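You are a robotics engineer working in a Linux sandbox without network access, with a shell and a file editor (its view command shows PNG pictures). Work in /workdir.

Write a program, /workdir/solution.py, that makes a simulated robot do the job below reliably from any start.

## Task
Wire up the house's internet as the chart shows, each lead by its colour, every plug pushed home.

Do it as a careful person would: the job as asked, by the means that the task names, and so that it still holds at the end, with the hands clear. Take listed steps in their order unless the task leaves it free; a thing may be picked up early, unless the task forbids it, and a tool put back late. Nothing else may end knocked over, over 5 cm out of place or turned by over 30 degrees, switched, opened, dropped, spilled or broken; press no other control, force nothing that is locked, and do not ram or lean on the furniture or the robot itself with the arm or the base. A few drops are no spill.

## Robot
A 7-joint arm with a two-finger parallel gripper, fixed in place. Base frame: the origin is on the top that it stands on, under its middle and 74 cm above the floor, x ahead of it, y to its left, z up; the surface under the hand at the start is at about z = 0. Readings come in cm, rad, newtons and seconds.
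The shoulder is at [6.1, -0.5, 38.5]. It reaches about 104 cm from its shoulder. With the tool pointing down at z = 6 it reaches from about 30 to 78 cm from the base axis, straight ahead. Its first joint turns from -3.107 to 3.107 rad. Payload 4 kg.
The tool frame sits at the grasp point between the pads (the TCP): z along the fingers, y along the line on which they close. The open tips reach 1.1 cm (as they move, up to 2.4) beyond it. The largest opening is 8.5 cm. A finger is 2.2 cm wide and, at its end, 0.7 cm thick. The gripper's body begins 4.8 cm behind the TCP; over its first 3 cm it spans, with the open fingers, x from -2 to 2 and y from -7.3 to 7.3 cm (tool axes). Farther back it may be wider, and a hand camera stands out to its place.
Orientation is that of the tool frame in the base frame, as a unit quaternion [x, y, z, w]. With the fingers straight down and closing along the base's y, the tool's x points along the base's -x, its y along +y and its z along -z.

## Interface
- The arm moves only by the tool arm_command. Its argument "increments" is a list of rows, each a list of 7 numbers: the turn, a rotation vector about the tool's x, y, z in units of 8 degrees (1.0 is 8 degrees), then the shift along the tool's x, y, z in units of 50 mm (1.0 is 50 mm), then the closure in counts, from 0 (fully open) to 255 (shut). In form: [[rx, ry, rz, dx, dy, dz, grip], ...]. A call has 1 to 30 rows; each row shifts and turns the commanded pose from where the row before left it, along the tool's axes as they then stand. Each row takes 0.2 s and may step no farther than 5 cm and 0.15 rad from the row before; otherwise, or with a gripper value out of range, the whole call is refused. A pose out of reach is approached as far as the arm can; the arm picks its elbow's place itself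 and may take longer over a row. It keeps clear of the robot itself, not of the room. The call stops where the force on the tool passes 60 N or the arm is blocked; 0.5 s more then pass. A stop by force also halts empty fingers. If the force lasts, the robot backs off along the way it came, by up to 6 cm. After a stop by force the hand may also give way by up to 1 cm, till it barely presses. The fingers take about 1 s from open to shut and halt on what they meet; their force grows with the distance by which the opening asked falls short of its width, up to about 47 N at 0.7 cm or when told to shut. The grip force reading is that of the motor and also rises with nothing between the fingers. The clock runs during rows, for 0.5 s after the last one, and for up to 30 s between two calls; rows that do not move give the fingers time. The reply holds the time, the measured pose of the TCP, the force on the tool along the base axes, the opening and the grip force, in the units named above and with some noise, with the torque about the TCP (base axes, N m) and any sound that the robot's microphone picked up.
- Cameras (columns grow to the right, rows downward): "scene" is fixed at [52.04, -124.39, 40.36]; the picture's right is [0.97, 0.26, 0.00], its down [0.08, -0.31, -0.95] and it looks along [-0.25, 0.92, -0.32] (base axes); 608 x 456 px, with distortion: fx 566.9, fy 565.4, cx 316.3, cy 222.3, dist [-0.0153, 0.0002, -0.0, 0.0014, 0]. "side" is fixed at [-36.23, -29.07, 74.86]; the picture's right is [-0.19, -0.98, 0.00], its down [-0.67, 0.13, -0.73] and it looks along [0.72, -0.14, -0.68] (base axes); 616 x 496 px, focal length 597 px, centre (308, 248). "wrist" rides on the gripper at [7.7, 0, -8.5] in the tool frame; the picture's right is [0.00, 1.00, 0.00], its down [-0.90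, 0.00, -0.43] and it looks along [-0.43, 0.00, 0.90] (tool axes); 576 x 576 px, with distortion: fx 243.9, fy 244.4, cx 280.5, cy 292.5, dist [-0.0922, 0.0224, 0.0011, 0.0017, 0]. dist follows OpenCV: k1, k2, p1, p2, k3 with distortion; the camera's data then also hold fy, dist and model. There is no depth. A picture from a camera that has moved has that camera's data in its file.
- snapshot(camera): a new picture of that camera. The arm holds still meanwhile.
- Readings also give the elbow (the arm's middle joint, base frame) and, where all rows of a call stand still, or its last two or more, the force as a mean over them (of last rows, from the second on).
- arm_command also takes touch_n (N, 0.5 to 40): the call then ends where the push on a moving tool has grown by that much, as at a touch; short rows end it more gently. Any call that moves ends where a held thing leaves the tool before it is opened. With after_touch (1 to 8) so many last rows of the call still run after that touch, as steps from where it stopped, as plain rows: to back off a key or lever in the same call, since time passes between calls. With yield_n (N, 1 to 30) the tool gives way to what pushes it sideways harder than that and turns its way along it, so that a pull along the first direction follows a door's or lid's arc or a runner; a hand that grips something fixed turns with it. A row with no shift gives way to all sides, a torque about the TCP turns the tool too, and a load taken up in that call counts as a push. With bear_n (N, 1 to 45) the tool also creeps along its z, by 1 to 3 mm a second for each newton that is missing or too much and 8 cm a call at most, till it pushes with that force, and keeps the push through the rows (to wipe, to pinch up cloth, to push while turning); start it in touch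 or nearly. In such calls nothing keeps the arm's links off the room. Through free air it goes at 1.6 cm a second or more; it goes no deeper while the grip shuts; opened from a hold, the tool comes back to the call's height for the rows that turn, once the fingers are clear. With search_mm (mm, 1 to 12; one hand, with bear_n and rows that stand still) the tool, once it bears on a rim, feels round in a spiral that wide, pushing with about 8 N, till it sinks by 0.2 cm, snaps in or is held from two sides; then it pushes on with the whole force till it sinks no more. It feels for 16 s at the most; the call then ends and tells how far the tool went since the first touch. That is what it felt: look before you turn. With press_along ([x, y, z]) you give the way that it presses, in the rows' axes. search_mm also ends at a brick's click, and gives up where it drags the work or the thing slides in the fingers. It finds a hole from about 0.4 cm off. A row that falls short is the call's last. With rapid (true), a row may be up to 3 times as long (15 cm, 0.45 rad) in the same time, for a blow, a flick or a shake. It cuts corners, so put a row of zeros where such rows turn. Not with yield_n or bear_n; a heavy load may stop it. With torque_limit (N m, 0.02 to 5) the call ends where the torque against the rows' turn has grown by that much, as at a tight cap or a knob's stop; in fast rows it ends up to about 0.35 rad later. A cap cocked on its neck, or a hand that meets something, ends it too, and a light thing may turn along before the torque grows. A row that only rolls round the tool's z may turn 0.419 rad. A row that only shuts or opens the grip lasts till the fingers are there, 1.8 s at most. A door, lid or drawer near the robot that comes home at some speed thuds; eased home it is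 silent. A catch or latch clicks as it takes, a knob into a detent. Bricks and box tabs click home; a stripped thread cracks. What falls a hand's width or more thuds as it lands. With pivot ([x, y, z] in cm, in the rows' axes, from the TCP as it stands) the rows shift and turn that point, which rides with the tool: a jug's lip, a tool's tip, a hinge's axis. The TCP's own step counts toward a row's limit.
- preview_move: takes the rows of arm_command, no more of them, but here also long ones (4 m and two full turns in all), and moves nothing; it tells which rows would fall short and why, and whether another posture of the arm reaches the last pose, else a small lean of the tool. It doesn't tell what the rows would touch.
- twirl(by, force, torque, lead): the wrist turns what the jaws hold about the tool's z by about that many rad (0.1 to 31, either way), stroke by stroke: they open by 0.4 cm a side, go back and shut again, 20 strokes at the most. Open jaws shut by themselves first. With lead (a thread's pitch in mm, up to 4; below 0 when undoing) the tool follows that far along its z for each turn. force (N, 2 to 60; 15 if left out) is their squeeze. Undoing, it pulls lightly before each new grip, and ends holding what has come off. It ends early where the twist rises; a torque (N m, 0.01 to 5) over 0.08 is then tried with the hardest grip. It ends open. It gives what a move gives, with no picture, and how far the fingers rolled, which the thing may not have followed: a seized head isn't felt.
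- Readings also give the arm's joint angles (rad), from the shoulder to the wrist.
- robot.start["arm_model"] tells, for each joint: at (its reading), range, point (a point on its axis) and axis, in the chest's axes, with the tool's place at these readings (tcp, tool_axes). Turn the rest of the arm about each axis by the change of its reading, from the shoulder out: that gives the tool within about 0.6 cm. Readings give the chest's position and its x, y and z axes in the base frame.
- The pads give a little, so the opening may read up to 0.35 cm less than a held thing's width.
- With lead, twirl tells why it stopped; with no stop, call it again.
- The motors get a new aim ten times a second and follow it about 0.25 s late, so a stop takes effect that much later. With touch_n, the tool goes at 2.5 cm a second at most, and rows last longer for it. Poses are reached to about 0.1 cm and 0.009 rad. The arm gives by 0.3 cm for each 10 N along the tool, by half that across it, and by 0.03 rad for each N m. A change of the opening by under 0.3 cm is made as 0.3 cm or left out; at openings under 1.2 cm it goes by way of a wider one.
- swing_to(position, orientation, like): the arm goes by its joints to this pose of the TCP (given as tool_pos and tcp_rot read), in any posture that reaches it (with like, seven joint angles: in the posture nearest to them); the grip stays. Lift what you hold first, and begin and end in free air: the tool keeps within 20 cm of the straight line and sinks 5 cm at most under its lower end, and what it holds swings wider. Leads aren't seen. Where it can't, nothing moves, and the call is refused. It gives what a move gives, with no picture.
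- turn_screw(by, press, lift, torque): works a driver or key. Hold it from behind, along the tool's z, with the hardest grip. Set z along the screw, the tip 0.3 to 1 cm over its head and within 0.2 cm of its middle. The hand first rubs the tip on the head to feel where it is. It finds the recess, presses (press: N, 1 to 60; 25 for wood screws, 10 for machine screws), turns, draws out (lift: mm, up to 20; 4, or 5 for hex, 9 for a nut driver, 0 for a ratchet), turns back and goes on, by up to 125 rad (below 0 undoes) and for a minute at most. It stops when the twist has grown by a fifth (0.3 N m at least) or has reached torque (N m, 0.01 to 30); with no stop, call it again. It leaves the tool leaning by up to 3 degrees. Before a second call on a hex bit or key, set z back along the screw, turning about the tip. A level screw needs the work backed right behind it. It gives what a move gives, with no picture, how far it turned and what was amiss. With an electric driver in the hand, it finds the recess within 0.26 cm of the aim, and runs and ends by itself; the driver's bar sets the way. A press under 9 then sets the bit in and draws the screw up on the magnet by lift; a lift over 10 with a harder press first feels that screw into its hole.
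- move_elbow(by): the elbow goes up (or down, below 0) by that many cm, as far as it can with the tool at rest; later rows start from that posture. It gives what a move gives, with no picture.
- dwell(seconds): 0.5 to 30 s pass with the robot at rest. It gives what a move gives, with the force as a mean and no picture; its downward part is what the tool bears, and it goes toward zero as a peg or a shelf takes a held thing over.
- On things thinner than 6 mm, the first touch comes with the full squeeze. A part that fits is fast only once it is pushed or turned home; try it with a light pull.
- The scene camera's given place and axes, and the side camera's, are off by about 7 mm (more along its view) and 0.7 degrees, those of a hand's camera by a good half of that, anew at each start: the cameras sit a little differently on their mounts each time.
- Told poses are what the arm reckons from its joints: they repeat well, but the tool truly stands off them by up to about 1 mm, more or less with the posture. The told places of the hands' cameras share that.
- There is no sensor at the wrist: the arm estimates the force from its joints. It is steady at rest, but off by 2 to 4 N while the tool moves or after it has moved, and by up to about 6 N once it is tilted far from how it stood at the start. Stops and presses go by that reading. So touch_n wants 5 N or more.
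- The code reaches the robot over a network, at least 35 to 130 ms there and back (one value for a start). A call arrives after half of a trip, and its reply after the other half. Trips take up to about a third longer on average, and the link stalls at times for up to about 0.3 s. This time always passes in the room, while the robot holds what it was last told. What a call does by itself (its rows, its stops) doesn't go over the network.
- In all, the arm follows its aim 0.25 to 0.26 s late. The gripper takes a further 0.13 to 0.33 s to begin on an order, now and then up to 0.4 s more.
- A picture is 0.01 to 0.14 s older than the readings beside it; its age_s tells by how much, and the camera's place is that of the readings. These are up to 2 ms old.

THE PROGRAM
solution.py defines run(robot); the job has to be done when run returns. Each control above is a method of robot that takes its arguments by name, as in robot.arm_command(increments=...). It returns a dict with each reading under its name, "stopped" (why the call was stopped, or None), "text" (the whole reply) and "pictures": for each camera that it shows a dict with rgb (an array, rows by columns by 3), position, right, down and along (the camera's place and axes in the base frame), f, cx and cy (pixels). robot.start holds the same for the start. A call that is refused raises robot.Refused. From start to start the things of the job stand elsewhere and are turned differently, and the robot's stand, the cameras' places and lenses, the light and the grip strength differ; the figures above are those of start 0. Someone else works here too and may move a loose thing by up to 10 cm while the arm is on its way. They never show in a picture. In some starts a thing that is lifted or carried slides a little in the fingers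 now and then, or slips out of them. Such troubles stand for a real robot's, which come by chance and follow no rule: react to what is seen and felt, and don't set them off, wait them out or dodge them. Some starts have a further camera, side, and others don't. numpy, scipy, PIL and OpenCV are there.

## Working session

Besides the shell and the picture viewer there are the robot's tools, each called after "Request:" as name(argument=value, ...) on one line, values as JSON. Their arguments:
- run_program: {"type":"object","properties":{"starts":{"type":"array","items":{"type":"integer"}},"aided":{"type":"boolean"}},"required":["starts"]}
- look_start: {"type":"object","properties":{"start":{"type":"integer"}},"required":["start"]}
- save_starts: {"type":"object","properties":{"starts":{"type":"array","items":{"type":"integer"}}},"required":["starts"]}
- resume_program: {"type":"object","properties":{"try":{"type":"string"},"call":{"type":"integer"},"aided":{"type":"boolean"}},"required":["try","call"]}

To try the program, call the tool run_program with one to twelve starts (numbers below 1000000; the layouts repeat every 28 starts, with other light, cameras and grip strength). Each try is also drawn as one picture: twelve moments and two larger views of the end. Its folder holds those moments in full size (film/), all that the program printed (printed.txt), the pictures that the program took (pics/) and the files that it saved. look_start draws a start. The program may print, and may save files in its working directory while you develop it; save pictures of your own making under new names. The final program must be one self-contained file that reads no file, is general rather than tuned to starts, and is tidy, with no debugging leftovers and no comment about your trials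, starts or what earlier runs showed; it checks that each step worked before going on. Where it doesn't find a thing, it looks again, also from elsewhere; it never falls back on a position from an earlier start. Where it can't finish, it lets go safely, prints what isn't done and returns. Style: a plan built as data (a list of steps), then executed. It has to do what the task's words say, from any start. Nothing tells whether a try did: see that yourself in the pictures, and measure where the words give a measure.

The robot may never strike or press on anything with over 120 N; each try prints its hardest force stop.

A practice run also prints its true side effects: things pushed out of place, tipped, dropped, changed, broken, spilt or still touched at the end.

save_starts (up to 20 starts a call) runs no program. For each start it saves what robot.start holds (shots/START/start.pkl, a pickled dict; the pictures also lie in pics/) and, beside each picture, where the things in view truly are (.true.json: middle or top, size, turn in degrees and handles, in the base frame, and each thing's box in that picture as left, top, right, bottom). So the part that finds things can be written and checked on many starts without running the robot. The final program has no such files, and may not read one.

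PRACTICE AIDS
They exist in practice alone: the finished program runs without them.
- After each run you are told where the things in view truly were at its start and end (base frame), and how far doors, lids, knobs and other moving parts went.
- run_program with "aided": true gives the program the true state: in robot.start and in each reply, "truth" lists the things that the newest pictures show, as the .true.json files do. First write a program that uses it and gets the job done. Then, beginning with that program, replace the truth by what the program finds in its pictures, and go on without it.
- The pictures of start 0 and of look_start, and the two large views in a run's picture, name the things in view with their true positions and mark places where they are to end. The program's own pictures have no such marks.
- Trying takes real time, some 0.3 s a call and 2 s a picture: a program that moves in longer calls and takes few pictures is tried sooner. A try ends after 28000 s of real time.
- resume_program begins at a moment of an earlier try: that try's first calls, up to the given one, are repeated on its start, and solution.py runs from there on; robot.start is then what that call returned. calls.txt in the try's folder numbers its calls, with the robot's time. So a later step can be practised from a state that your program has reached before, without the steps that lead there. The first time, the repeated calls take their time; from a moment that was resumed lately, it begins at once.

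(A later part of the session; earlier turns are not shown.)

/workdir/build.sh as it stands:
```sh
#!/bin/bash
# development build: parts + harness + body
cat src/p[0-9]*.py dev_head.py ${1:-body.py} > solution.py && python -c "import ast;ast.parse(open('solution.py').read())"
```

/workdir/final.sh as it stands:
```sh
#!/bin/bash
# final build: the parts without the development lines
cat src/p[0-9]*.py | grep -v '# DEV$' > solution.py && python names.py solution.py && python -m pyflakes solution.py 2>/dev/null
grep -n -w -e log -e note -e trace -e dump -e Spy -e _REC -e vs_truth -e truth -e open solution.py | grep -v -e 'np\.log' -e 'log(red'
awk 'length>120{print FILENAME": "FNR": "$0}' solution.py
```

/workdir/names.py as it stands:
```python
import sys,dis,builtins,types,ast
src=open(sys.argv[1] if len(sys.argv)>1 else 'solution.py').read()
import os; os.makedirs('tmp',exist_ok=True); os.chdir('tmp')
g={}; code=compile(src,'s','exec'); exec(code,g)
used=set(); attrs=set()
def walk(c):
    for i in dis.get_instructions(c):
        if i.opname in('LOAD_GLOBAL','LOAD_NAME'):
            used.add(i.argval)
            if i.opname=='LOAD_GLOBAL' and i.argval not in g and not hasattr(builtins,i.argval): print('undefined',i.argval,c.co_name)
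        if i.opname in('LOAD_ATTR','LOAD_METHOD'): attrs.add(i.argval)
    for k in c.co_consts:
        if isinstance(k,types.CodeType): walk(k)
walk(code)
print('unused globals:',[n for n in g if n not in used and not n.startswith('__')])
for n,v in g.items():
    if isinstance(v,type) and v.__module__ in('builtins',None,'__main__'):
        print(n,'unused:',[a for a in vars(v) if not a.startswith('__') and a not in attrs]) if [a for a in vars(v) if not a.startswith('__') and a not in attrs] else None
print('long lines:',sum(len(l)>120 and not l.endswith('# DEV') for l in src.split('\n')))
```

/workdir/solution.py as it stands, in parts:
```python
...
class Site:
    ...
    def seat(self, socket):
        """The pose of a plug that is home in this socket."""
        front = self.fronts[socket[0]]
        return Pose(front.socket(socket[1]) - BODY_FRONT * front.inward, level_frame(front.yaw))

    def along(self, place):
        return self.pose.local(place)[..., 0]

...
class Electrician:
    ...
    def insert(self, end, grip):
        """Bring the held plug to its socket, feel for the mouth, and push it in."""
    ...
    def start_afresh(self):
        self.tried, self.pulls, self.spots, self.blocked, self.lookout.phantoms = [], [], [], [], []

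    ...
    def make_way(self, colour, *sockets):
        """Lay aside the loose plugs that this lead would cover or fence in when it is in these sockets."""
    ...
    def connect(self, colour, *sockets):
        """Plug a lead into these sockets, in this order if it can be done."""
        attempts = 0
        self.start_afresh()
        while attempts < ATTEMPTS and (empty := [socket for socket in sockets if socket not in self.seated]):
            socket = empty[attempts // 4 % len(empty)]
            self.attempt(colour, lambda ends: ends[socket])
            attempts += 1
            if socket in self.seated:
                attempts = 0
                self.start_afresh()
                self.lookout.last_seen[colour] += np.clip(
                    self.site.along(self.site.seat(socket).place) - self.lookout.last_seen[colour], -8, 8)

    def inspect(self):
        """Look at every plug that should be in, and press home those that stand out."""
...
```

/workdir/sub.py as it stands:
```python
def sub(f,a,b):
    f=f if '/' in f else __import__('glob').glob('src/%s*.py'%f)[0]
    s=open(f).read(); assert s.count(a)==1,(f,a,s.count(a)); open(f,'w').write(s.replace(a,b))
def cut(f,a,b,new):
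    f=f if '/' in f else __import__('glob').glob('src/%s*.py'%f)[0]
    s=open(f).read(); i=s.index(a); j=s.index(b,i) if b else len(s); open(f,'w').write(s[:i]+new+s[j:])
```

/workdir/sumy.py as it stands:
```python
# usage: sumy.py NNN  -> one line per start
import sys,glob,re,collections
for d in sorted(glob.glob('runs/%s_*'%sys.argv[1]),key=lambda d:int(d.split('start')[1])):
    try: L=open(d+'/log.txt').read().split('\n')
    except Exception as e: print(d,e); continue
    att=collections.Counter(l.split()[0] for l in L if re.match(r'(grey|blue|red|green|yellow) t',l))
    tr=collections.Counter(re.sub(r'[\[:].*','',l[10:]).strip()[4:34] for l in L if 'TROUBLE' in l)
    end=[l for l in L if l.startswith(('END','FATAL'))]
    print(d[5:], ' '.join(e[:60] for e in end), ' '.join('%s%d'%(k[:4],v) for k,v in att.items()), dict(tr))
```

```bash
cd /workdir && cp -r src src_v7 && cat > tmp/e1.py <<'EOF'
import sys; sys.path.insert(0,'.')
from sub import *
sub('p8', '''            if socket in self.seated:
                attempts = 0
                self.start_afresh()
                self.lookout.last_seen[colour] += np.clip(
                    self.site.along(self.site.seat(socket).place) - self.lookout.last_seen[colour], -8, 8)
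''', '''            if socket in self.seated:
                self.lookout.last_seen[colour] += np.clip(
                    self.site.along(self.site.seat(socket).place) - self.lookout.last_seen[colour], -8, 8)
                self.make_way(colour, *sockets)
                self.start_afresh()
                attempts = 0
''')
EOF
python tmp/e1.py && ./final.sh; wc -l solution.py; ./build.sh && grep -n "def connect" -A 16 solution.py
```

```text
unused globals: ['run']
long lines: 0
1197:        """About how many cables are in the way of the open fingers."""
2014 solution.py
1940:    def connect(self, colour, *sockets):
1941-        """Plug a lead into these sockets, in this order if it can be done."""
1942-        attempts = 0
1943-        self.start_afresh()
1944-        while attempts < ATTEMPTS and (empty := [socket for socket in sockets if socket not in self.seated]):
1945-            socket = empty[attempts // 4 % len(empty)]
1946-            self.attempt(colour, lambda ends: ends[socket])
1947-            attempts += 1
1948-            if socket in self.seated:
1949-                self.lookout.last_seen[colour] += np.clip(
1950-                    self.site.along(self.site.seat(socket).place) - self.lookout.last_seen[colour], -8, 8)
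1951-                self.make_way(colour, *sockets)
1952-                self.start_afresh()
1953-                attempts = 0
1954-
1955-    def inspect(self):
1956-        """Look at every plug that should be in, and press home those that stand out."""
```

Request:
run_program(starts=[757,681,759,781,775,756,758,760,761,762,763,645], aided=true)

```text
start 757: the program ran to its end; ended at 964 s after 762 calls; force stops 0; side effects: none; picture: runs/042_start757/film.png
truly, at the start (base frame, cm): yellow lead middle [22.9, -35.5, 0.5]; yellow plug middle [25.9, -23.5, 0.8], turned -32.0 degrees; yellow plug middle [33.7, -28.1, 0.7], turned -40.0 degrees; blue lead middle [41.3, -60.5, 0.6]; blue plug middle [45.7, -48.2, 0.7], turned -37.0 degrees; blue plug middle [51.3, -53.7, 0.8], turned -35.0 degrees; green lead middle [16.5, -30.9, 0.5]; green plug middle [16.0, -17.9, 0.7], turned -14.0 degrees; green plug middle [23.5, -21.0, 0.7], turned -15.0 degrees; red lead middle [46.1, -69.0, 0.6]; red plug middle [55.0, -60.0, 0.7], turned -61.0 degrees; red plug middle [58.1, -66.4, 0.7], turned -58.0 degrees; grey lead middle [30.9, -49.7, 0.4]; grey plug middle [36.7, -38.5, 0.7], turned -46.0 degrees; grey plug middle [42.2, -44.2, 0.7], turned -46.0 degrees; wiring chart middle [60.6, -16.0, 13.3], turned -36.0 degrees
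truly, at the end (base frame, cm): yellow lead middle [21.8, -28.8, 1.8]; yellow plug middle [25.6, -16.1, 3.4], turned -45.0 degrees; yellow plug middle [34.5, -24.9, 3.4], turned -45.0 degrees; blue lead middle [41.8, -42.1, 3.2]; blue plug middle [37.4, -27.9, 3.4], turned -44.0 degrees; blue plug middle [53.9, -44.4, 3.4], turned -47.0 degrees; green lead middle [42.2, -46.8, 2.3]; green plug middle [39.8, -30.2, 3.4], turned -45.0 degrees; green plug middle [58.6, -49.1, 3.4], turned -45.0 degrees; red lead middle [39.4, -46.1, 1.7]; red plug middle [42.1, -32.6, 3.4], turned -44.0 degrees; red plug middle [51.6, -42.1, 3.4], turned -45.0 degrees; grey lead middle [46.1, -48.0, 2.3]; grey plug middle [44.4, -34.9, 3.4], turned -46.0 degrees; grey plug middle [63.2, -53.7, 3.4], turned -47.0 degrees; wiring chart middle [60.6, -16.0, 13.3], turned -36.0 degrees
blue lead: the fingers closed on nothing
yellow lead: the fingers met something on their way down
All ten plugs are home.

start 681: the program ran to its end; ended at 1018 s after 742 calls; force stops 0; side effects: none; picture: runs/042_start681/film.png
truly, at the start (base frame, cm): yellow lead middle [39.7, -24.7, 0.4]; yellow plug middle [36.6, -12.5, 0.7], turned -4.0 degrees; yellow plug middle [44.6, -13.1, 0.7], turned -3.0 degrees; blue lead middle [55.1, -26.2, 0.4]; blue plug middle [55.3, -14.0, 0.7], turned -18.0 degrees; blue plug middle [61.4, -15.5, 0.7], turned -15.0 degrees; green lead middle [25.5, -18.5, 0.4]; green plug middle [23.6, -6.0, 0.7], turned -10.0 degrees; green plug middle [31.5, -7.4, 0.7], turned -10.0 degrees; red lead middle [75.4, -22.6, 0.4]; red plug middle [70.9, -10.8, 0.7], turned 3.0 degrees; red plug middle [78.9, -10.4, 0.7], turned 3.0 degrees;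 grey lead middle [42.8, -22.8, 0.5]; grey plug middle [41.3, -10.2, 0.7], turned -12.0 degrees; grey plug middle [49.0, -12.1, 0.7], turned -10.0 degrees
truly, at the end (base frame, cm): yellow lead middle [26.1, -14.9, 1.8]; yellow plug middle [19.5, -3.3, 3.4], turned 0.0 degrees; yellow plug middle [32.0, -3.3, 3.4], turned 0.0 degrees; blue lead middle [47.8, -13.9, 1.7]; blue plug middle [36.2, -3.3, 3.4], turned 0.0 degrees; blue plug middle [59.5, -3.3, 3.4], turned -2.0 degrees; green lead middle [52.8, -13.3, 2.3]; green plug middle [39.5, -3.3, 3.4], turned 0.0 degrees; green plug middle [66.1, -3.3, 3.4], turned -2.0 degrees; red lead middle [51.7, -14.3, 1.8]; red plug middle [42.9, -3.3, 3.4], turned 2.0 degrees; red plug middle [56.3, -3.3, 3.4], turned 0.0 degrees; grey lead middle [59.4, -13.2, 1.8]; grey plug middle [46.1, -3.3, 3.4], turned 1.0 degrees; grey plug middle [72.7, -3.3, 3.4], turned -1.0 degrees; wiring chart middle [35.3, 18.9, 13.3], turned -7.0 degrees
red lead: the arm met resistance on its way
All ten plugs are home.

start 759: the program ran to its end; ended at 1223 s after 968 calls; force stops 1, the hardest at 60 N; side effects: none; picture: runs/042_start759/film.png
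truly, at the start (base frame, cm): yellow lead middle [6.3, -48.4, 0.4]; yellow plug middle [20.2, -48.0, 0.7], turned -102.0 degrees; yellow plug middle [14.7, -56.9, 0.8], turned -108.0 degrees; blue lead middle [34.8, -61.9, 0.4]; blue plug middle [44.4, -53.7, 0.7], turned -68.0 degrees; blue plug middle [47.4, -61.2, 0.7], turned -68.0 degrees; green lead middle [11.4, -39.9, 0.4]; green plug middle [12.9, -27.4, 0.7], turned -25.0 degrees; green plug middle [20.2, -30.9, 0.7], turned -25.0 degrees; red lead middle [48.4, -75.6, 0.4]; red plug middle [55.9, -65.4, 0.7], turned -55.0 degrees; red plug middle [60.5, -72.0, 0.7], turned -55.0 degrees; grey lead middle [23.6, -55.7, 0.4]; grey plug middle [32.8, -47.0, 0.7], turned -64.0 degrees; grey plug middle [36.0, -54.3, 0.7], turned -66.0 degrees
truly, at the end (base frame, cm): yellow lead middle [18.3, -39.5, 1.8]; yellow plug middle [22.1, -26.7, 3.4], turned -45.0 degrees; yellow plug middle [30.9, -35.6, 3.4], turned -44.0 degrees; blue lead middle [34.7, -54.2, 1.7]; blue plug middle [33.9, -38.5, 3.4], turned -45.0 degrees; blue plug middle [50.3, -55.0, 3.4], turned -46.0 degrees; green lead middle [39.1, -57.8, 2.2]; green plug middle [36.2, -40.9, 3.3], turned -44.0 degrees; green plug middle [55.1, -59.7, 3.4], turned -46.0 degrees; red lead middle [36.4, -56.6, 2.1]; red plug middle [38.6, -43.2, 3.4], turned -43.0 degrees; red plug middle [48.1, -52.7, 3.4], turned -45.0 degrees; grey lead middle [43.2, -61.9, 1.8]; grey plug middle [40.9, -45.6, 3.4], turned -43.0 degrees; grey plug middle [59.7, -64.3, 3.4], turned -47.0 degrees
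grey lead: the fingers met something on their way down
green lead: the plug does not go in
All ten plugs are home.

start 781: the program ran to its end; ended at 1241 s after 974 calls; force stops 0; side effects: none; picture: runs/042_start781/film.png
truly, at the start (base frame, cm): yellow lead middle [21.9, -35.6, 0.4]; yellow plug middle [31.2, -26.9, 0.7], turned -65.0 degrees; yellow plug middle [34.5, -34.2, 0.7], turned -65.0 degrees; blue lead middle [41.9, -65.8, 0.5]; blue plug middle [43.4, -53.2, 0.7], turned -26.0 degrees; blue plug middle [50.6, -56.8, 0.7], turned -26.0 degrees; green lead middle [7.0, -33.0, 0.4]; green plug middle [18.0, -26.8, 0.7], turned -79.0 degrees; green plug middle [19.5, -34.7, 0.7], turned -79.0 degrees; red lead middle [47.4, -67.1, 0.4]; red plug middle [56.2, -57.9, 0.7], turned -62.0 degrees; red plug middle [59.8, -65.1, 0.7], turned -61.0 degrees; grey lead middle [35.6, -52.9, 0.4]; grey plug middle [40.1, -41.1, 0.7], turned -40.0 degrees; grey plug middle [46.3, -46.2, 0.7], turned -40.0 degrees
truly, at the end (base frame, cm): yellow lead middle [25.4, -32.4, 1.8]; yellow plug middle [29.2, -19.6, 3.4], turned -45.0 degrees; yellow plug middle [38.0, -28.5, 3.4], turned -45.0 degrees; blue lead middle [41.6, -46.7, 1.7]; blue plug middle [41.0, -31.4, 3.4], turned -45.0 degrees; blue plug middle [57.4, -47.9, 3.4], turned -46.0 degrees; green lead middle [45.6, -50.2, 2.4]; green plug middle [43.3, -33.8, 3.4], turned -45.0 degrees; green plug middle [62.1, -52.6, 3.4], turned -47.0 degrees; red lead middle [42.2, -49.1, 1.7]; red plug middle [45.7, -36.1, 3.4], turned -45.0 degrees; red plug middle [55.1, -45.6, 3.4], turned -45.0 degrees; grey lead middle [50.2, -54.8, 2.0]; grey plug middle [48.0, -38.5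, 3.4], turned -44.0 degrees; grey plug middle [66.8, -57.2, 3.4], turned -47.0 degrees; wiring chart middle [62.8, -19.0, 13.3], turned -51.0 degrees
red lead: the plug slipped out of the fingers
red lead: the fingers closed on nothing
red lead: the fingers closed on nothing
red lead: the fingers closed on nothing
blue lead: the plug has not stayed in its socket
red lead: the plug slipped out of the fingers
All ten plugs are home.

start 775: the program ran to its end; ended at 913 s after 703 calls; force stops 0; side effects: none; picture: runs/042_start775/film.png
truly, at the start (base frame, cm): yellow lead middle [7.6, -39.5, 0.5]; yellow plug middle [17.4, -32.6, 0.7], turned -77.0 degrees; yellow plug middle [20.7, -39.4, 0.7], turned -73.0 degrees; blue lead middle [32.9, -64.5, 0.4]; blue plug middle [36.5, -52.4, 0.7], turned -35.0 degrees; blue plug middle [43.0, -57.0, 0.7], turned -35.0 degrees; green lead middle [4.2, -32.0, 0.5]; green plug middle [10.3, -20.8, 0.7], turned -44.0 degrees; green plug middle [13.6, -25.3, 0.7], turned -33.0 degrees; red lead middle [38.6, -74.3, 0.4]; red plug middle [37.2, -61.8, 0.7], turned -11.0 degrees; red plug middle [45.0, -63.4, 0.7], turned -12.0 degrees; grey lead middle [26.9, -53.4, 0.4]; grey plug middle [27.7, -40.8, 0.7], turned -22.0 degrees; grey plug middle [35.1, -43.9, 0.7], turned -22.0 degrees; wiring chart middle [45.8, -17.1, 13.3], turned -39.0 degrees
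truly, at the end (base frame, cm): yellow lead middle [14.7, -35.9, 2.1]; yellow plug middle [18.6, -23.2, 3.4], turned -43.0 degrees; yellow plug middle [27.4, -32.0, 3.4], turned -45.0 degrees; blue lead middle [31.2, -50.8, 1.6]; blue plug middle [30.3, -35.0, 3.4], turned -45.0 degrees; blue plug middle [46.8, -51.5, 3.4], turned -47.0 degrees; green lead middle [35.0, -53.8, 2.4]; green plug middle [32.7, -37.3, 3.3], turned -45.0 degrees; green plug middle [51.5, -56.1, 3.4], turned -46.0 degrees; red lead middle [31.5, -52.6, 1.7]; red plug middle [35.0, -39.7, 3.4], turned -45.0 degrees; red plug middle [44.5, -49.1, 3.4], turned -46.0 degrees; grey lead middle [39.8, -58.4, 1.8]; grey plug middle [37.4, -42.0, 3.4], turned -44.0 degrees; grey plug middle [56.2, -60.8, 3.4], turned -46.0 degrees; wiring chart middle [45.8, -17.1, 13.3], turned -39.0 degrees
All ten plugs are home.

start 756: the program ran to its end; ended at 960 s after 742 calls; force stops 0; side effects: none; picture: runs/042_start756/film.png
truly, at the start (base frame, cm): yellow lead middle [18.8, -32.9, 0.4]; yellow plug middle [24.4, -21.6, 0.7], turned -43.0 degrees; yellow plug middle [30.0, -27.3, 0.7], turned -45.0 degrees; blue lead middle [41.8, -57.8, 0.4]; blue plug middle [41.3, -45.6, 0.7], turned -12.0 degrees; blue plug middle [49.2, -47.3, 0.7], turned -12.0 degrees; green lead middle [13.0, -29.9, 0.5]; green plug middle [20.3, -19.6, 0.7], turned -54.0 degrees; green plug middle [25.0, -26.1, 0.7], turned -53.0 degrees; red lead middle [45.7, -69.9, 0.4]; red plug middle [47.8, -57.5, 0.7], turned -28.0 degrees; red plug middle [54.9, -61.3, 0.7], turned -28.0 degrees; grey lead middle [28.3, -40.7, 0.4]; grey plug middle [34.8, -29.9, 0.7], turned -50.0 degrees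; grey plug middle [40.0, -36.0, 0.7], turned -50.0 degrees
truly, at the end (base frame, cm): yellow lead middle [18.3, -25.3, 1.8]; yellow plug middle [22.1, -12.6, 3.4], turned -45.0 degrees; yellow plug middle [30.9, -21.4, 3.4], turned -45.0 degrees; blue lead middle [34.4, -39.8, 1.6]; blue plug middle [33.9, -24.4, 3.4], turned -45.0 degrees; blue plug middle [50.4, -40.9, 3.4], turned -46.0 degrees; green lead middle [38.6, -43.2, 2.4]; green plug middle [36.2, -26.7, 3.3], turned -45.0 degrees; green plug middle [55.1, -45.5, 3.4], turned -46.0 degrees; red lead middle [35.0, -42.0, 1.7]; red plug middle [38.6, -29.1, 3.4], turned -44.0 degrees; red plug middle [48.1, -38.5, 3.4], turned -45.0 degrees; grey lead middle [43.2, -47.7, 1.8]; grey plug middle [40.9, -31.4, 3.4], turned -44.0 degrees; grey plug middle [59.7, -50.2, 3.4], turned -46.0 degrees; wiring chart middle [61.5, -17.1, 13.3], turned -52.0 degrees
green lead: the fingers closed on more than the plug
All ten plugs are home.

start 758: the program ran to its end; ended at 989 s after 812 calls; force stops 0; side effects: none; picture: runs/042_start758/film.png
truly, at the start (base frame, cm): yellow lead middle [20.7, -37.6, 0.4]; yellow plug middle [28.3, -27.5, 0.7], turned -55.0 degrees; yellow plug middle [32.8, -34.0, 0.7], turned -55.0 degrees; blue lead middle [44.6, -66.8, 0.4]; blue plug middle [45.6, -54.3, 0.7], turned -22.0 degrees; blue plug middle [52.3, -57.0, 0.8], turned -20.0 degrees; green lead middle [13.5, -42.9, 0.3]; green plug middle [19.4, -31.7, 0.7], turned -48.0 degrees; green plug middle [24.9, -37.8, 0.8], turned -46.0 degrees; red lead middle [47.7, -69.0, 0.5]; red plug middle [57.7, -60.0, 0.7], turned -60.0 degrees; red plug middle [59.7, -68.6, 0.7],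 turned -67.0 degrees; grey lead middle [36.0, -52.2, 0.4]; grey plug middle [38.5, -39.8, 0.7], turned -30.0 degrees; grey plug middle [45.4, -43.8, 0.7], turned -30.0 degrees; wiring chart middle [60.3, -17.2, 13.3], turned -46.0 degrees
truly, at the end (base frame, cm): yellow lead middle [25.4, -32.4, 1.8]; yellow plug middle [29.2, -19.6, 3.4], turned -45.0 degrees; yellow plug middle [38.0, -28.5, 3.4], turned -45.0 degrees; blue lead middle [42.3, -44.0, 2.3]; blue plug middle [41.0, -31.4, 3.4], turned -45.0 degrees; blue plug middle [57.4, -47.9, 3.4], turned -47.0 degrees; green lead middle [45.2, -49.8, 2.4]; green plug middle [43.3, -33.8, 3.4], turned -45.0 degrees; green plug middle [62.1, -52.6, 3.4], turned -47.0 degrees; red lead middle [42.0, -48.7, 2.7]; red plug middle [45.7, -36.2, 3.4], turned -43.0 degrees; red plug middle [55.1, -45.6, 3.4], turned -46.0 degrees; grey lead middle [49.5, -52.0, 2.8]; grey plug middle [47.9, -38.4, 3.4], turned -46.0 degrees; grey plug middle [66.8, -57.2, 3.4], turned -47.0 degrees; wiring chart middle [60.3, -17.2, 13.3], turned -46.0 degrees
All ten plugs are home.

start 760: the program ran to its end; ended at 1065 s after 790 calls; force stops 0; side effects: none; picture: runs/042_start760/film.png
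truly, at the start (base frame, cm): yellow lead middle [45.7, -27.8, 0.5]; yellow plug middle [42.6, -15.7, 0.7], turned -2.0 degrees; yellow plug middle [49.3, -15.9, 0.7], turned 1.0 degrees; blue lead middle [61.3, -25.9, 0.4]; blue plug middle [59.2, -13.3, 0.7], turned -10.0 degrees; blue plug middle [67.1, -14.9, 0.7], turned -7.0 degrees; green lead middle [26.7, -27.3, 0.4]; green plug middle [21.1, -16.0, 0.7], turned 8.0 degrees; green plug middle [29.0, -14.9, 0.7], turned 8.0 degrees; red lead middle [69.2, -38.4, 0.1]; red plug middle [66.7, -26.1, 0.7], turned -10.0 degrees; red plug middle [77.3, -27.7, 0.7], turned -22.0 degrees; grey lead middle [48.3, -25.2, 0.4]; grey plug middle [46.3, -11.9, 0.7], turned -9.0 degrees; grey plug middle [55.1, -15.2, 0.7], turned -11.0 degrees; wiring chart middle [37.8, 11.9, 13.3], turned 5.0 degrees
truly, at the end (base frame, cm): yellow lead middle [30.7, -20.0, 1.8]; yellow plug middle [24.5, -8.3, 3.4], turned 1.0 degrees; yellow plug middle [36.9, -8.3, 3.4], turned -2.0 degrees; blue lead middle [52.3, -18.8, 1.6]; blue plug middle [41.1, -8.3, 3.4], turned -2.0 degrees; blue plug middle [64.5, -8.3, 3.4], turned -1.0 degrees; green lead middle [57.8, -18.3, 2.4]; green plug middle [44.5, -8.3, 3.4], turned 0.0 degrees; green plug middle [71.1, -8.3, 3.4], turned -1.0 degrees; red lead middle [54.6, -19.9, 1.7]; red plug middle [47.8, -8.3, 3.4], turned 1.0 degrees; red plug middle [61.2, -8.3, 3.4], turned 0.0 degrees; grey lead middle [64.4, -18.2, 1.8]; grey plug middle [51.1, -8.3, 3.4], turned 1.0 degrees; grey plug middle [77.7, -8.3, 3.4], turned -1.0 degrees; wiring chart middle [37.8, 11.9, 13.3], turned 5.0 degrees
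All ten plugs are home.

start 761: the program ran to its end; ended at 1146 s after 922 calls; force stops 0; side effects: none; picture: runs/042_start761/film.png
truly, at the start (base frame, cm): yellow lead middle [26.0, -45.6, 0.5]; yellow plug middle [31.4, -34.2, 0.7], turned -44.0 degrees; yellow plug middle [37.2, -39.8, 0.7], turned -44.0 degrees; blue lead middle [36.7, -57.4, 0.4]; blue plug middle [45.4, -48.2, 0.7], turned -62.0 degrees; blue plug middle [49.1, -55.3, 0.7], turned -62.0 degrees; green lead middle [3.7, -32.1, 0.4]; green plug middle [13.8, -24.7, 0.7], turned -72.0 degrees; green plug middle [16.3, -32.3, 0.7], turned -72.0 degrees; red lead middle [45.5, -69.2, 0.4]; red plug middle [53.6, -59.6, 0.7], turned -59.0 degrees; red plug middle [57.8, -66.4, 0.7], turned -59.0 degrees; grey lead middle [27.1, -48.1, 0.4]; grey plug middle [33.5, -37.3, 0.7], turned -49.0 degrees; grey plug middle [38.7, -43.3, 0.7], turned -49.0 degrees
truly, at the end (base frame, cm): yellow lead middle [18.3, -32.4, 1.9]; yellow plug middle [22.1, -19.7, 3.5], turned -45.0 degrees; yellow plug middle [30.9, -28.5, 3.4], turned -45.0 degrees; blue lead middle [34.8, -47.1, 1.6]; blue plug middle [33.9, -31.5, 3.4], turned -45.0 degrees; blue plug middle [50.4, -48.0, 3.4], turned -45.0 degrees; green lead middle [38.6, -50.3, 2.4]; green plug middle [36.3, -33.8, 3.4], turned -43.0 degrees; green plug middle [55.0, -52.6, 3.4], turned -47.0 degrees; red lead middle [35.4, -49.2, 1.8]; red plug middle [38.6, -36.1, 3.4], turned -45.0 degrees; red plug middle [48.1, -45.6, 3.4], turned -45.0 degrees; grey lead middle [43.3, -54.8, 1.8]; grey plug middle [40.9, -38.5, 3.4], turned -45.0 degrees; grey plug middle [59.7, -57.3, 3.4], turned -46.0 degrees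; wiring chart middle [62.8, -26.8, 13.3], turned -39.0 degrees
red lead: the plug does not go in
All ten plugs are home.

start 762: the program ran to its end; ended at 942 s after 756 calls; force stops 0; side effects: none; picture: runs/042_start762/film.png
truly, at the start (base frame, cm): yellow lead middle [10.4, -41.9, 0.4]; yellow plug middle [16.1, -30.6, 0.7], turned -45.0 degrees; yellow plug middle [21.8, -36.3, 0.7], turned -45.0 degrees; blue lead middle [26.5, -50.5, 0.4]; blue plug middle [36.8, -43.1, 0.7], turned -72.0 degrees; blue plug middle [39.1, -50.8, 0.7], turned -73.0 degrees; green lead middle [-6.2, -37.1, 0.3]; green plug middle [2.3, -27.7, 0.7], turned -60.0 degrees; green plug middle [6.2, -34.7, 0.7], turned -60.0 degrees; red lead middle [23.7, -70.6, 0.1]; red plug middle [31.2, -60.5, 0.7], turned -55.0 degrees; red plug middle [35.7, -67.1, 0.7], turned -55.0 degrees; grey lead middle [19.2, -50.7, 0.5]; grey plug middle [26.3, -40.8, 0.7], turned -57.0 degrees; grey plug middle [31.5, -46.8, 0.7], turned -56.0 degrees
truly, at the end (base frame, cm): yellow lead middle [11.3, -32.4, 1.8]; yellow plug middle [15.0, -19.6, 3.4], turned -45.0 degrees; yellow plug middle [23.9, -28.5, 3.4], turned -45.0 degrees; blue lead middle [27.7, -47.1, 1.6]; blue plug middle [26.8, -31.4, 3.4], turned -45.0 degrees; blue plug middle [43.3, -47.9, 3.4], turned -46.0 degrees; green lead middle [31.9, -50.4, 2.4]; green plug middle [29.2, -33.8, 3.4], turned -45.0 degrees; green plug middle [48.0, -52.6, 3.4], turned -46.0 degrees; red lead middle [28.0, -49.1, 1.7]; red plug middle [31.5, -36.1, 3.4], turned -44.0 degrees; red plug middle [40.9, -45.6, 3.4], turned -46.0 degrees; grey lead middle [36.1, -54.8, 1.8]; grey plug middle [33.9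, -38.5, 3.4], turned -44.0 degrees; grey plug middle [52.6, -57.3, 3.4], turned -46.0 degrees; wiring chart middle [52.3, -20.3, 13.3], turned -51.0 degrees
green lead: the fingers closed on more than the plug
green lead: the plug does not go in
All ten plugs are home.

start 763: the program ran to its end; ended at 1140 s after 869 calls; force stops 0; side effects: none; picture: runs/042_start763/film.png
truly, at the start (base frame, cm): yellow lead middle [13.7, -35.0, 0.4]; yellow plug middle [19.4, -23.8, 0.7], turned -45.0 degrees; yellow plug middle [25.0, -29.4, 0.7], turned -45.0 degrees; blue lead middle [33.7, -56.1, 0.4]; blue plug middle [38.5, -44.1, 0.7], turned -39.0 degrees; blue plug middle [44.1, -49.7, 0.7], turned -37.0 degrees; green lead middle [1.4, -24.6, 0.4]; green plug middle [10.6, -16.0, 0.7], turned -65.0 degrees; green plug middle [13.9, -23.3, 0.7], turned -65.0 degrees; red lead middle [33.7, -63.6, 0.5]; red plug middle [38.4, -51.2, 0.7], turned -38.0 degrees; red plug middle [44.6, -58.1, 0.7], turned -40.0 degrees; grey lead middle [18.4, -45.8, 0.4]; grey plug middle [26.7, -36.3, 0.7], turned -60.0 degrees; grey plug middle [30.7, -43.3, 0.7], turned -60.0 degrees; wiring chart middle [62.1, -27.7, 13.3], turned -48.0 degrees
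truly, at the end (base frame, cm): yellow lead middle [14.8, -28.9, 1.8]; yellow plug middle [18.6, -16.1, 3.4], turned -45.0 degrees; yellow plug middle [27.4, -24.9, 3.4], turned -45.0 degrees; blue lead middle [30.5, -42.6, 1.6]; blue plug middle [30.4, -27.9, 3.4], turned -45.0 degrees; blue plug middle [46.8, -44.5, 3.4], turned -45.0 degrees; green lead middle [35.1, -46.8, 2.4]; green plug middle [32.7, -30.2, 3.4], turned -45.0 degrees; green plug middle [51.5, -49.1, 3.4], turned -45.0 degrees; red lead middle [31.6, -45.6, 1.7]; red plug middle [35.1, -32.6, 3.4], turned -45.0 degrees; red plug middle [44.5, -42.1, 3.4], turned -45.0 degrees; grey lead middle [39.7, -51.4, 1.8]; grey plug middle [37.4, -35.0, 3.4], turned -43.0 degrees; grey plug middle [56.2, -53.7, 3.4], turned -47.0 degrees; wiring chart middle [62.1, -27.7, 13.3], turned -48.0 degrees
blue lead: the arm met resistance on its way
blue lead: the fingers met something on their way down
blue lead: the arm met resistance on its way
All ten plugs are home.

start 645: the program ran to its end; ended at 1121 s after 908 calls; force stops 0; side effects: none; picture: runs/042_start645/film.png
truly, at the start (base frame, cm): yellow lead middle [22.9, -35.5, 0.5]; yellow plug middle [25.9, -23.5, 0.8], turned -32.0 degrees; yellow plug middle [33.7, -28.1, 0.7], turned -40.0 degrees; blue lead middle [41.3, -60.5, 0.6]; blue plug middle [45.7, -48.2, 0.7], turned -37.0 degrees; blue plug middle [51.3, -53.7, 0.8], turned -35.0 degrees; green lead middle [16.5, -30.9, 0.5]; green plug middle [16.0, -17.9, 0.7], turned -14.0 degrees; green plug middle [23.5, -21.0, 0.7], turned -15.0 degrees; red lead middle [46.1, -69.0, 0.6]; red plug middle [55.0, -60.0, 0.7], turned -61.0 degrees; red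 plug middle [58.1, -66.4, 0.7], turned -58.0 degrees; grey lead middle [30.9, -49.7, 0.4]; grey plug middle [36.7, -38.5, 0.7], turned -46.0 degrees; grey plug middle [42.2, -44.2, 0.7], turned -46.0 degrees; wiring chart middle [60.6, -16.0, 13.3], turned -36.0 degrees
truly, at the end (base frame, cm): yellow lead middle [21.8, -28.8, 1.8]; yellow plug middle [25.6, -16.1, 3.4], turned -45.0 degrees; yellow plug middle [34.5, -24.9, 3.4], turned -45.0 degrees; blue lead middle [38.3, -43.6, 1.6]; blue plug middle [37.5, -27.9, 3.4], turned -45.0 degrees; blue plug middle [53.9, -44.4, 3.4], turned -46.0 degrees; green lead middle [42.2, -46.8, 2.4]; green plug middle [39.8, -30.3, 3.3], turned -45.0 degrees; green plug middle [58.6, -49.1, 3.4], turned -46.0 degrees; red lead middle [38.6, -45.6, 1.7]; red plug middle [42.1, -32.6, 3.4], turned -43.0 degrees; red plug middle [51.5, -42.1, 3.4], turned -45.0 degrees; grey lead middle [46.8, -51.3, 1.8]; grey plug middle [44.5, -34.9, 3.4], turned -44.0 degrees; grey plug middle [63.2, -53.7, 3.4], turned -46.0 degrees; wiring chart middle [60.6, -16.0, 13.3], turned -36.0 degrees
red lead: the plug slipped out of the fingers
green lead: the fingers closed on more than the plug
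All ten plugs are home.
```

```bash
cd /workdir && python sumy.py 042 2>&1 | head -60
```

```text
042_start645 END seated 10 snapped 10 True t 1120.9 snaps 169 yell3 blue4 red5 grey2 gree4 {'plug slipped out of the finger': 1, 'fingers closed on more than th': 1}
042_start681 END seated 10 snapped 10 True t 1018.3 snaps 157 yell3 gree3 blue4 red4 grey3 {'arm met resistance on its way': 1}
042_start756 END seated 10 snapped 10 True t 959.7 snaps 159 gree5 yell2 blue4 red4 grey2 {'fingers closed on more than th': 1}
042_start757 END seated 10 snapped 10 True t 963.6 snaps 164 yell4 blue5 red4 grey2 gree2 {'fingers closed on nothing': 1, 'fingers met something on their': 1}
042_start758 END seated 10 snapped 10 True t 988.9 snaps 144 yell2 blue5 red3 grey3 gree2 {}
042_start759 END seated 10 snapped 10 True t 1223.2 snaps 175 yell3 blue4 red4 grey5 gree4 {'fingers met something on their': 1, 'plug does not go in': 1}
042_start760 END seated 10 snapped 10 True t 1064.6 snaps 151 yell4 blue4 red3 grey2 gree3 {}
042_start761 END seated 10 snapped 10 True t 1146.0 snaps 153 yell3 blue4 red5 grey2 gree2 {'plug does not go in': 1}
042_start762 END seated 10 snapped 10 True t 942.1 snaps 147 yell2 blue4 red3 grey2 gree4 {'fingers closed on more than th': 1, 'plug does not go in': 1}
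042_start763 END seated 10 snapped 10 True t 1139.8 snaps 172 yell2 red6 blue6 grey2 gree3 {'arm met resistance on its way': 2, 'fingers met something on their': 1}
042_start775 END seated 10 snapped 10 True t 912.4 snaps 145 yell2 red4 blue4 grey2 gree3 {}
042_start781 END seated 10 snapped 10 True t 1240.7 snaps 201 yell2 blue5 red10 grey2 gree4 {'plug slipped out of the finger': 2, 'fingers closed on nothing': 3, 'plug has not stayed in its soc': 1}
```

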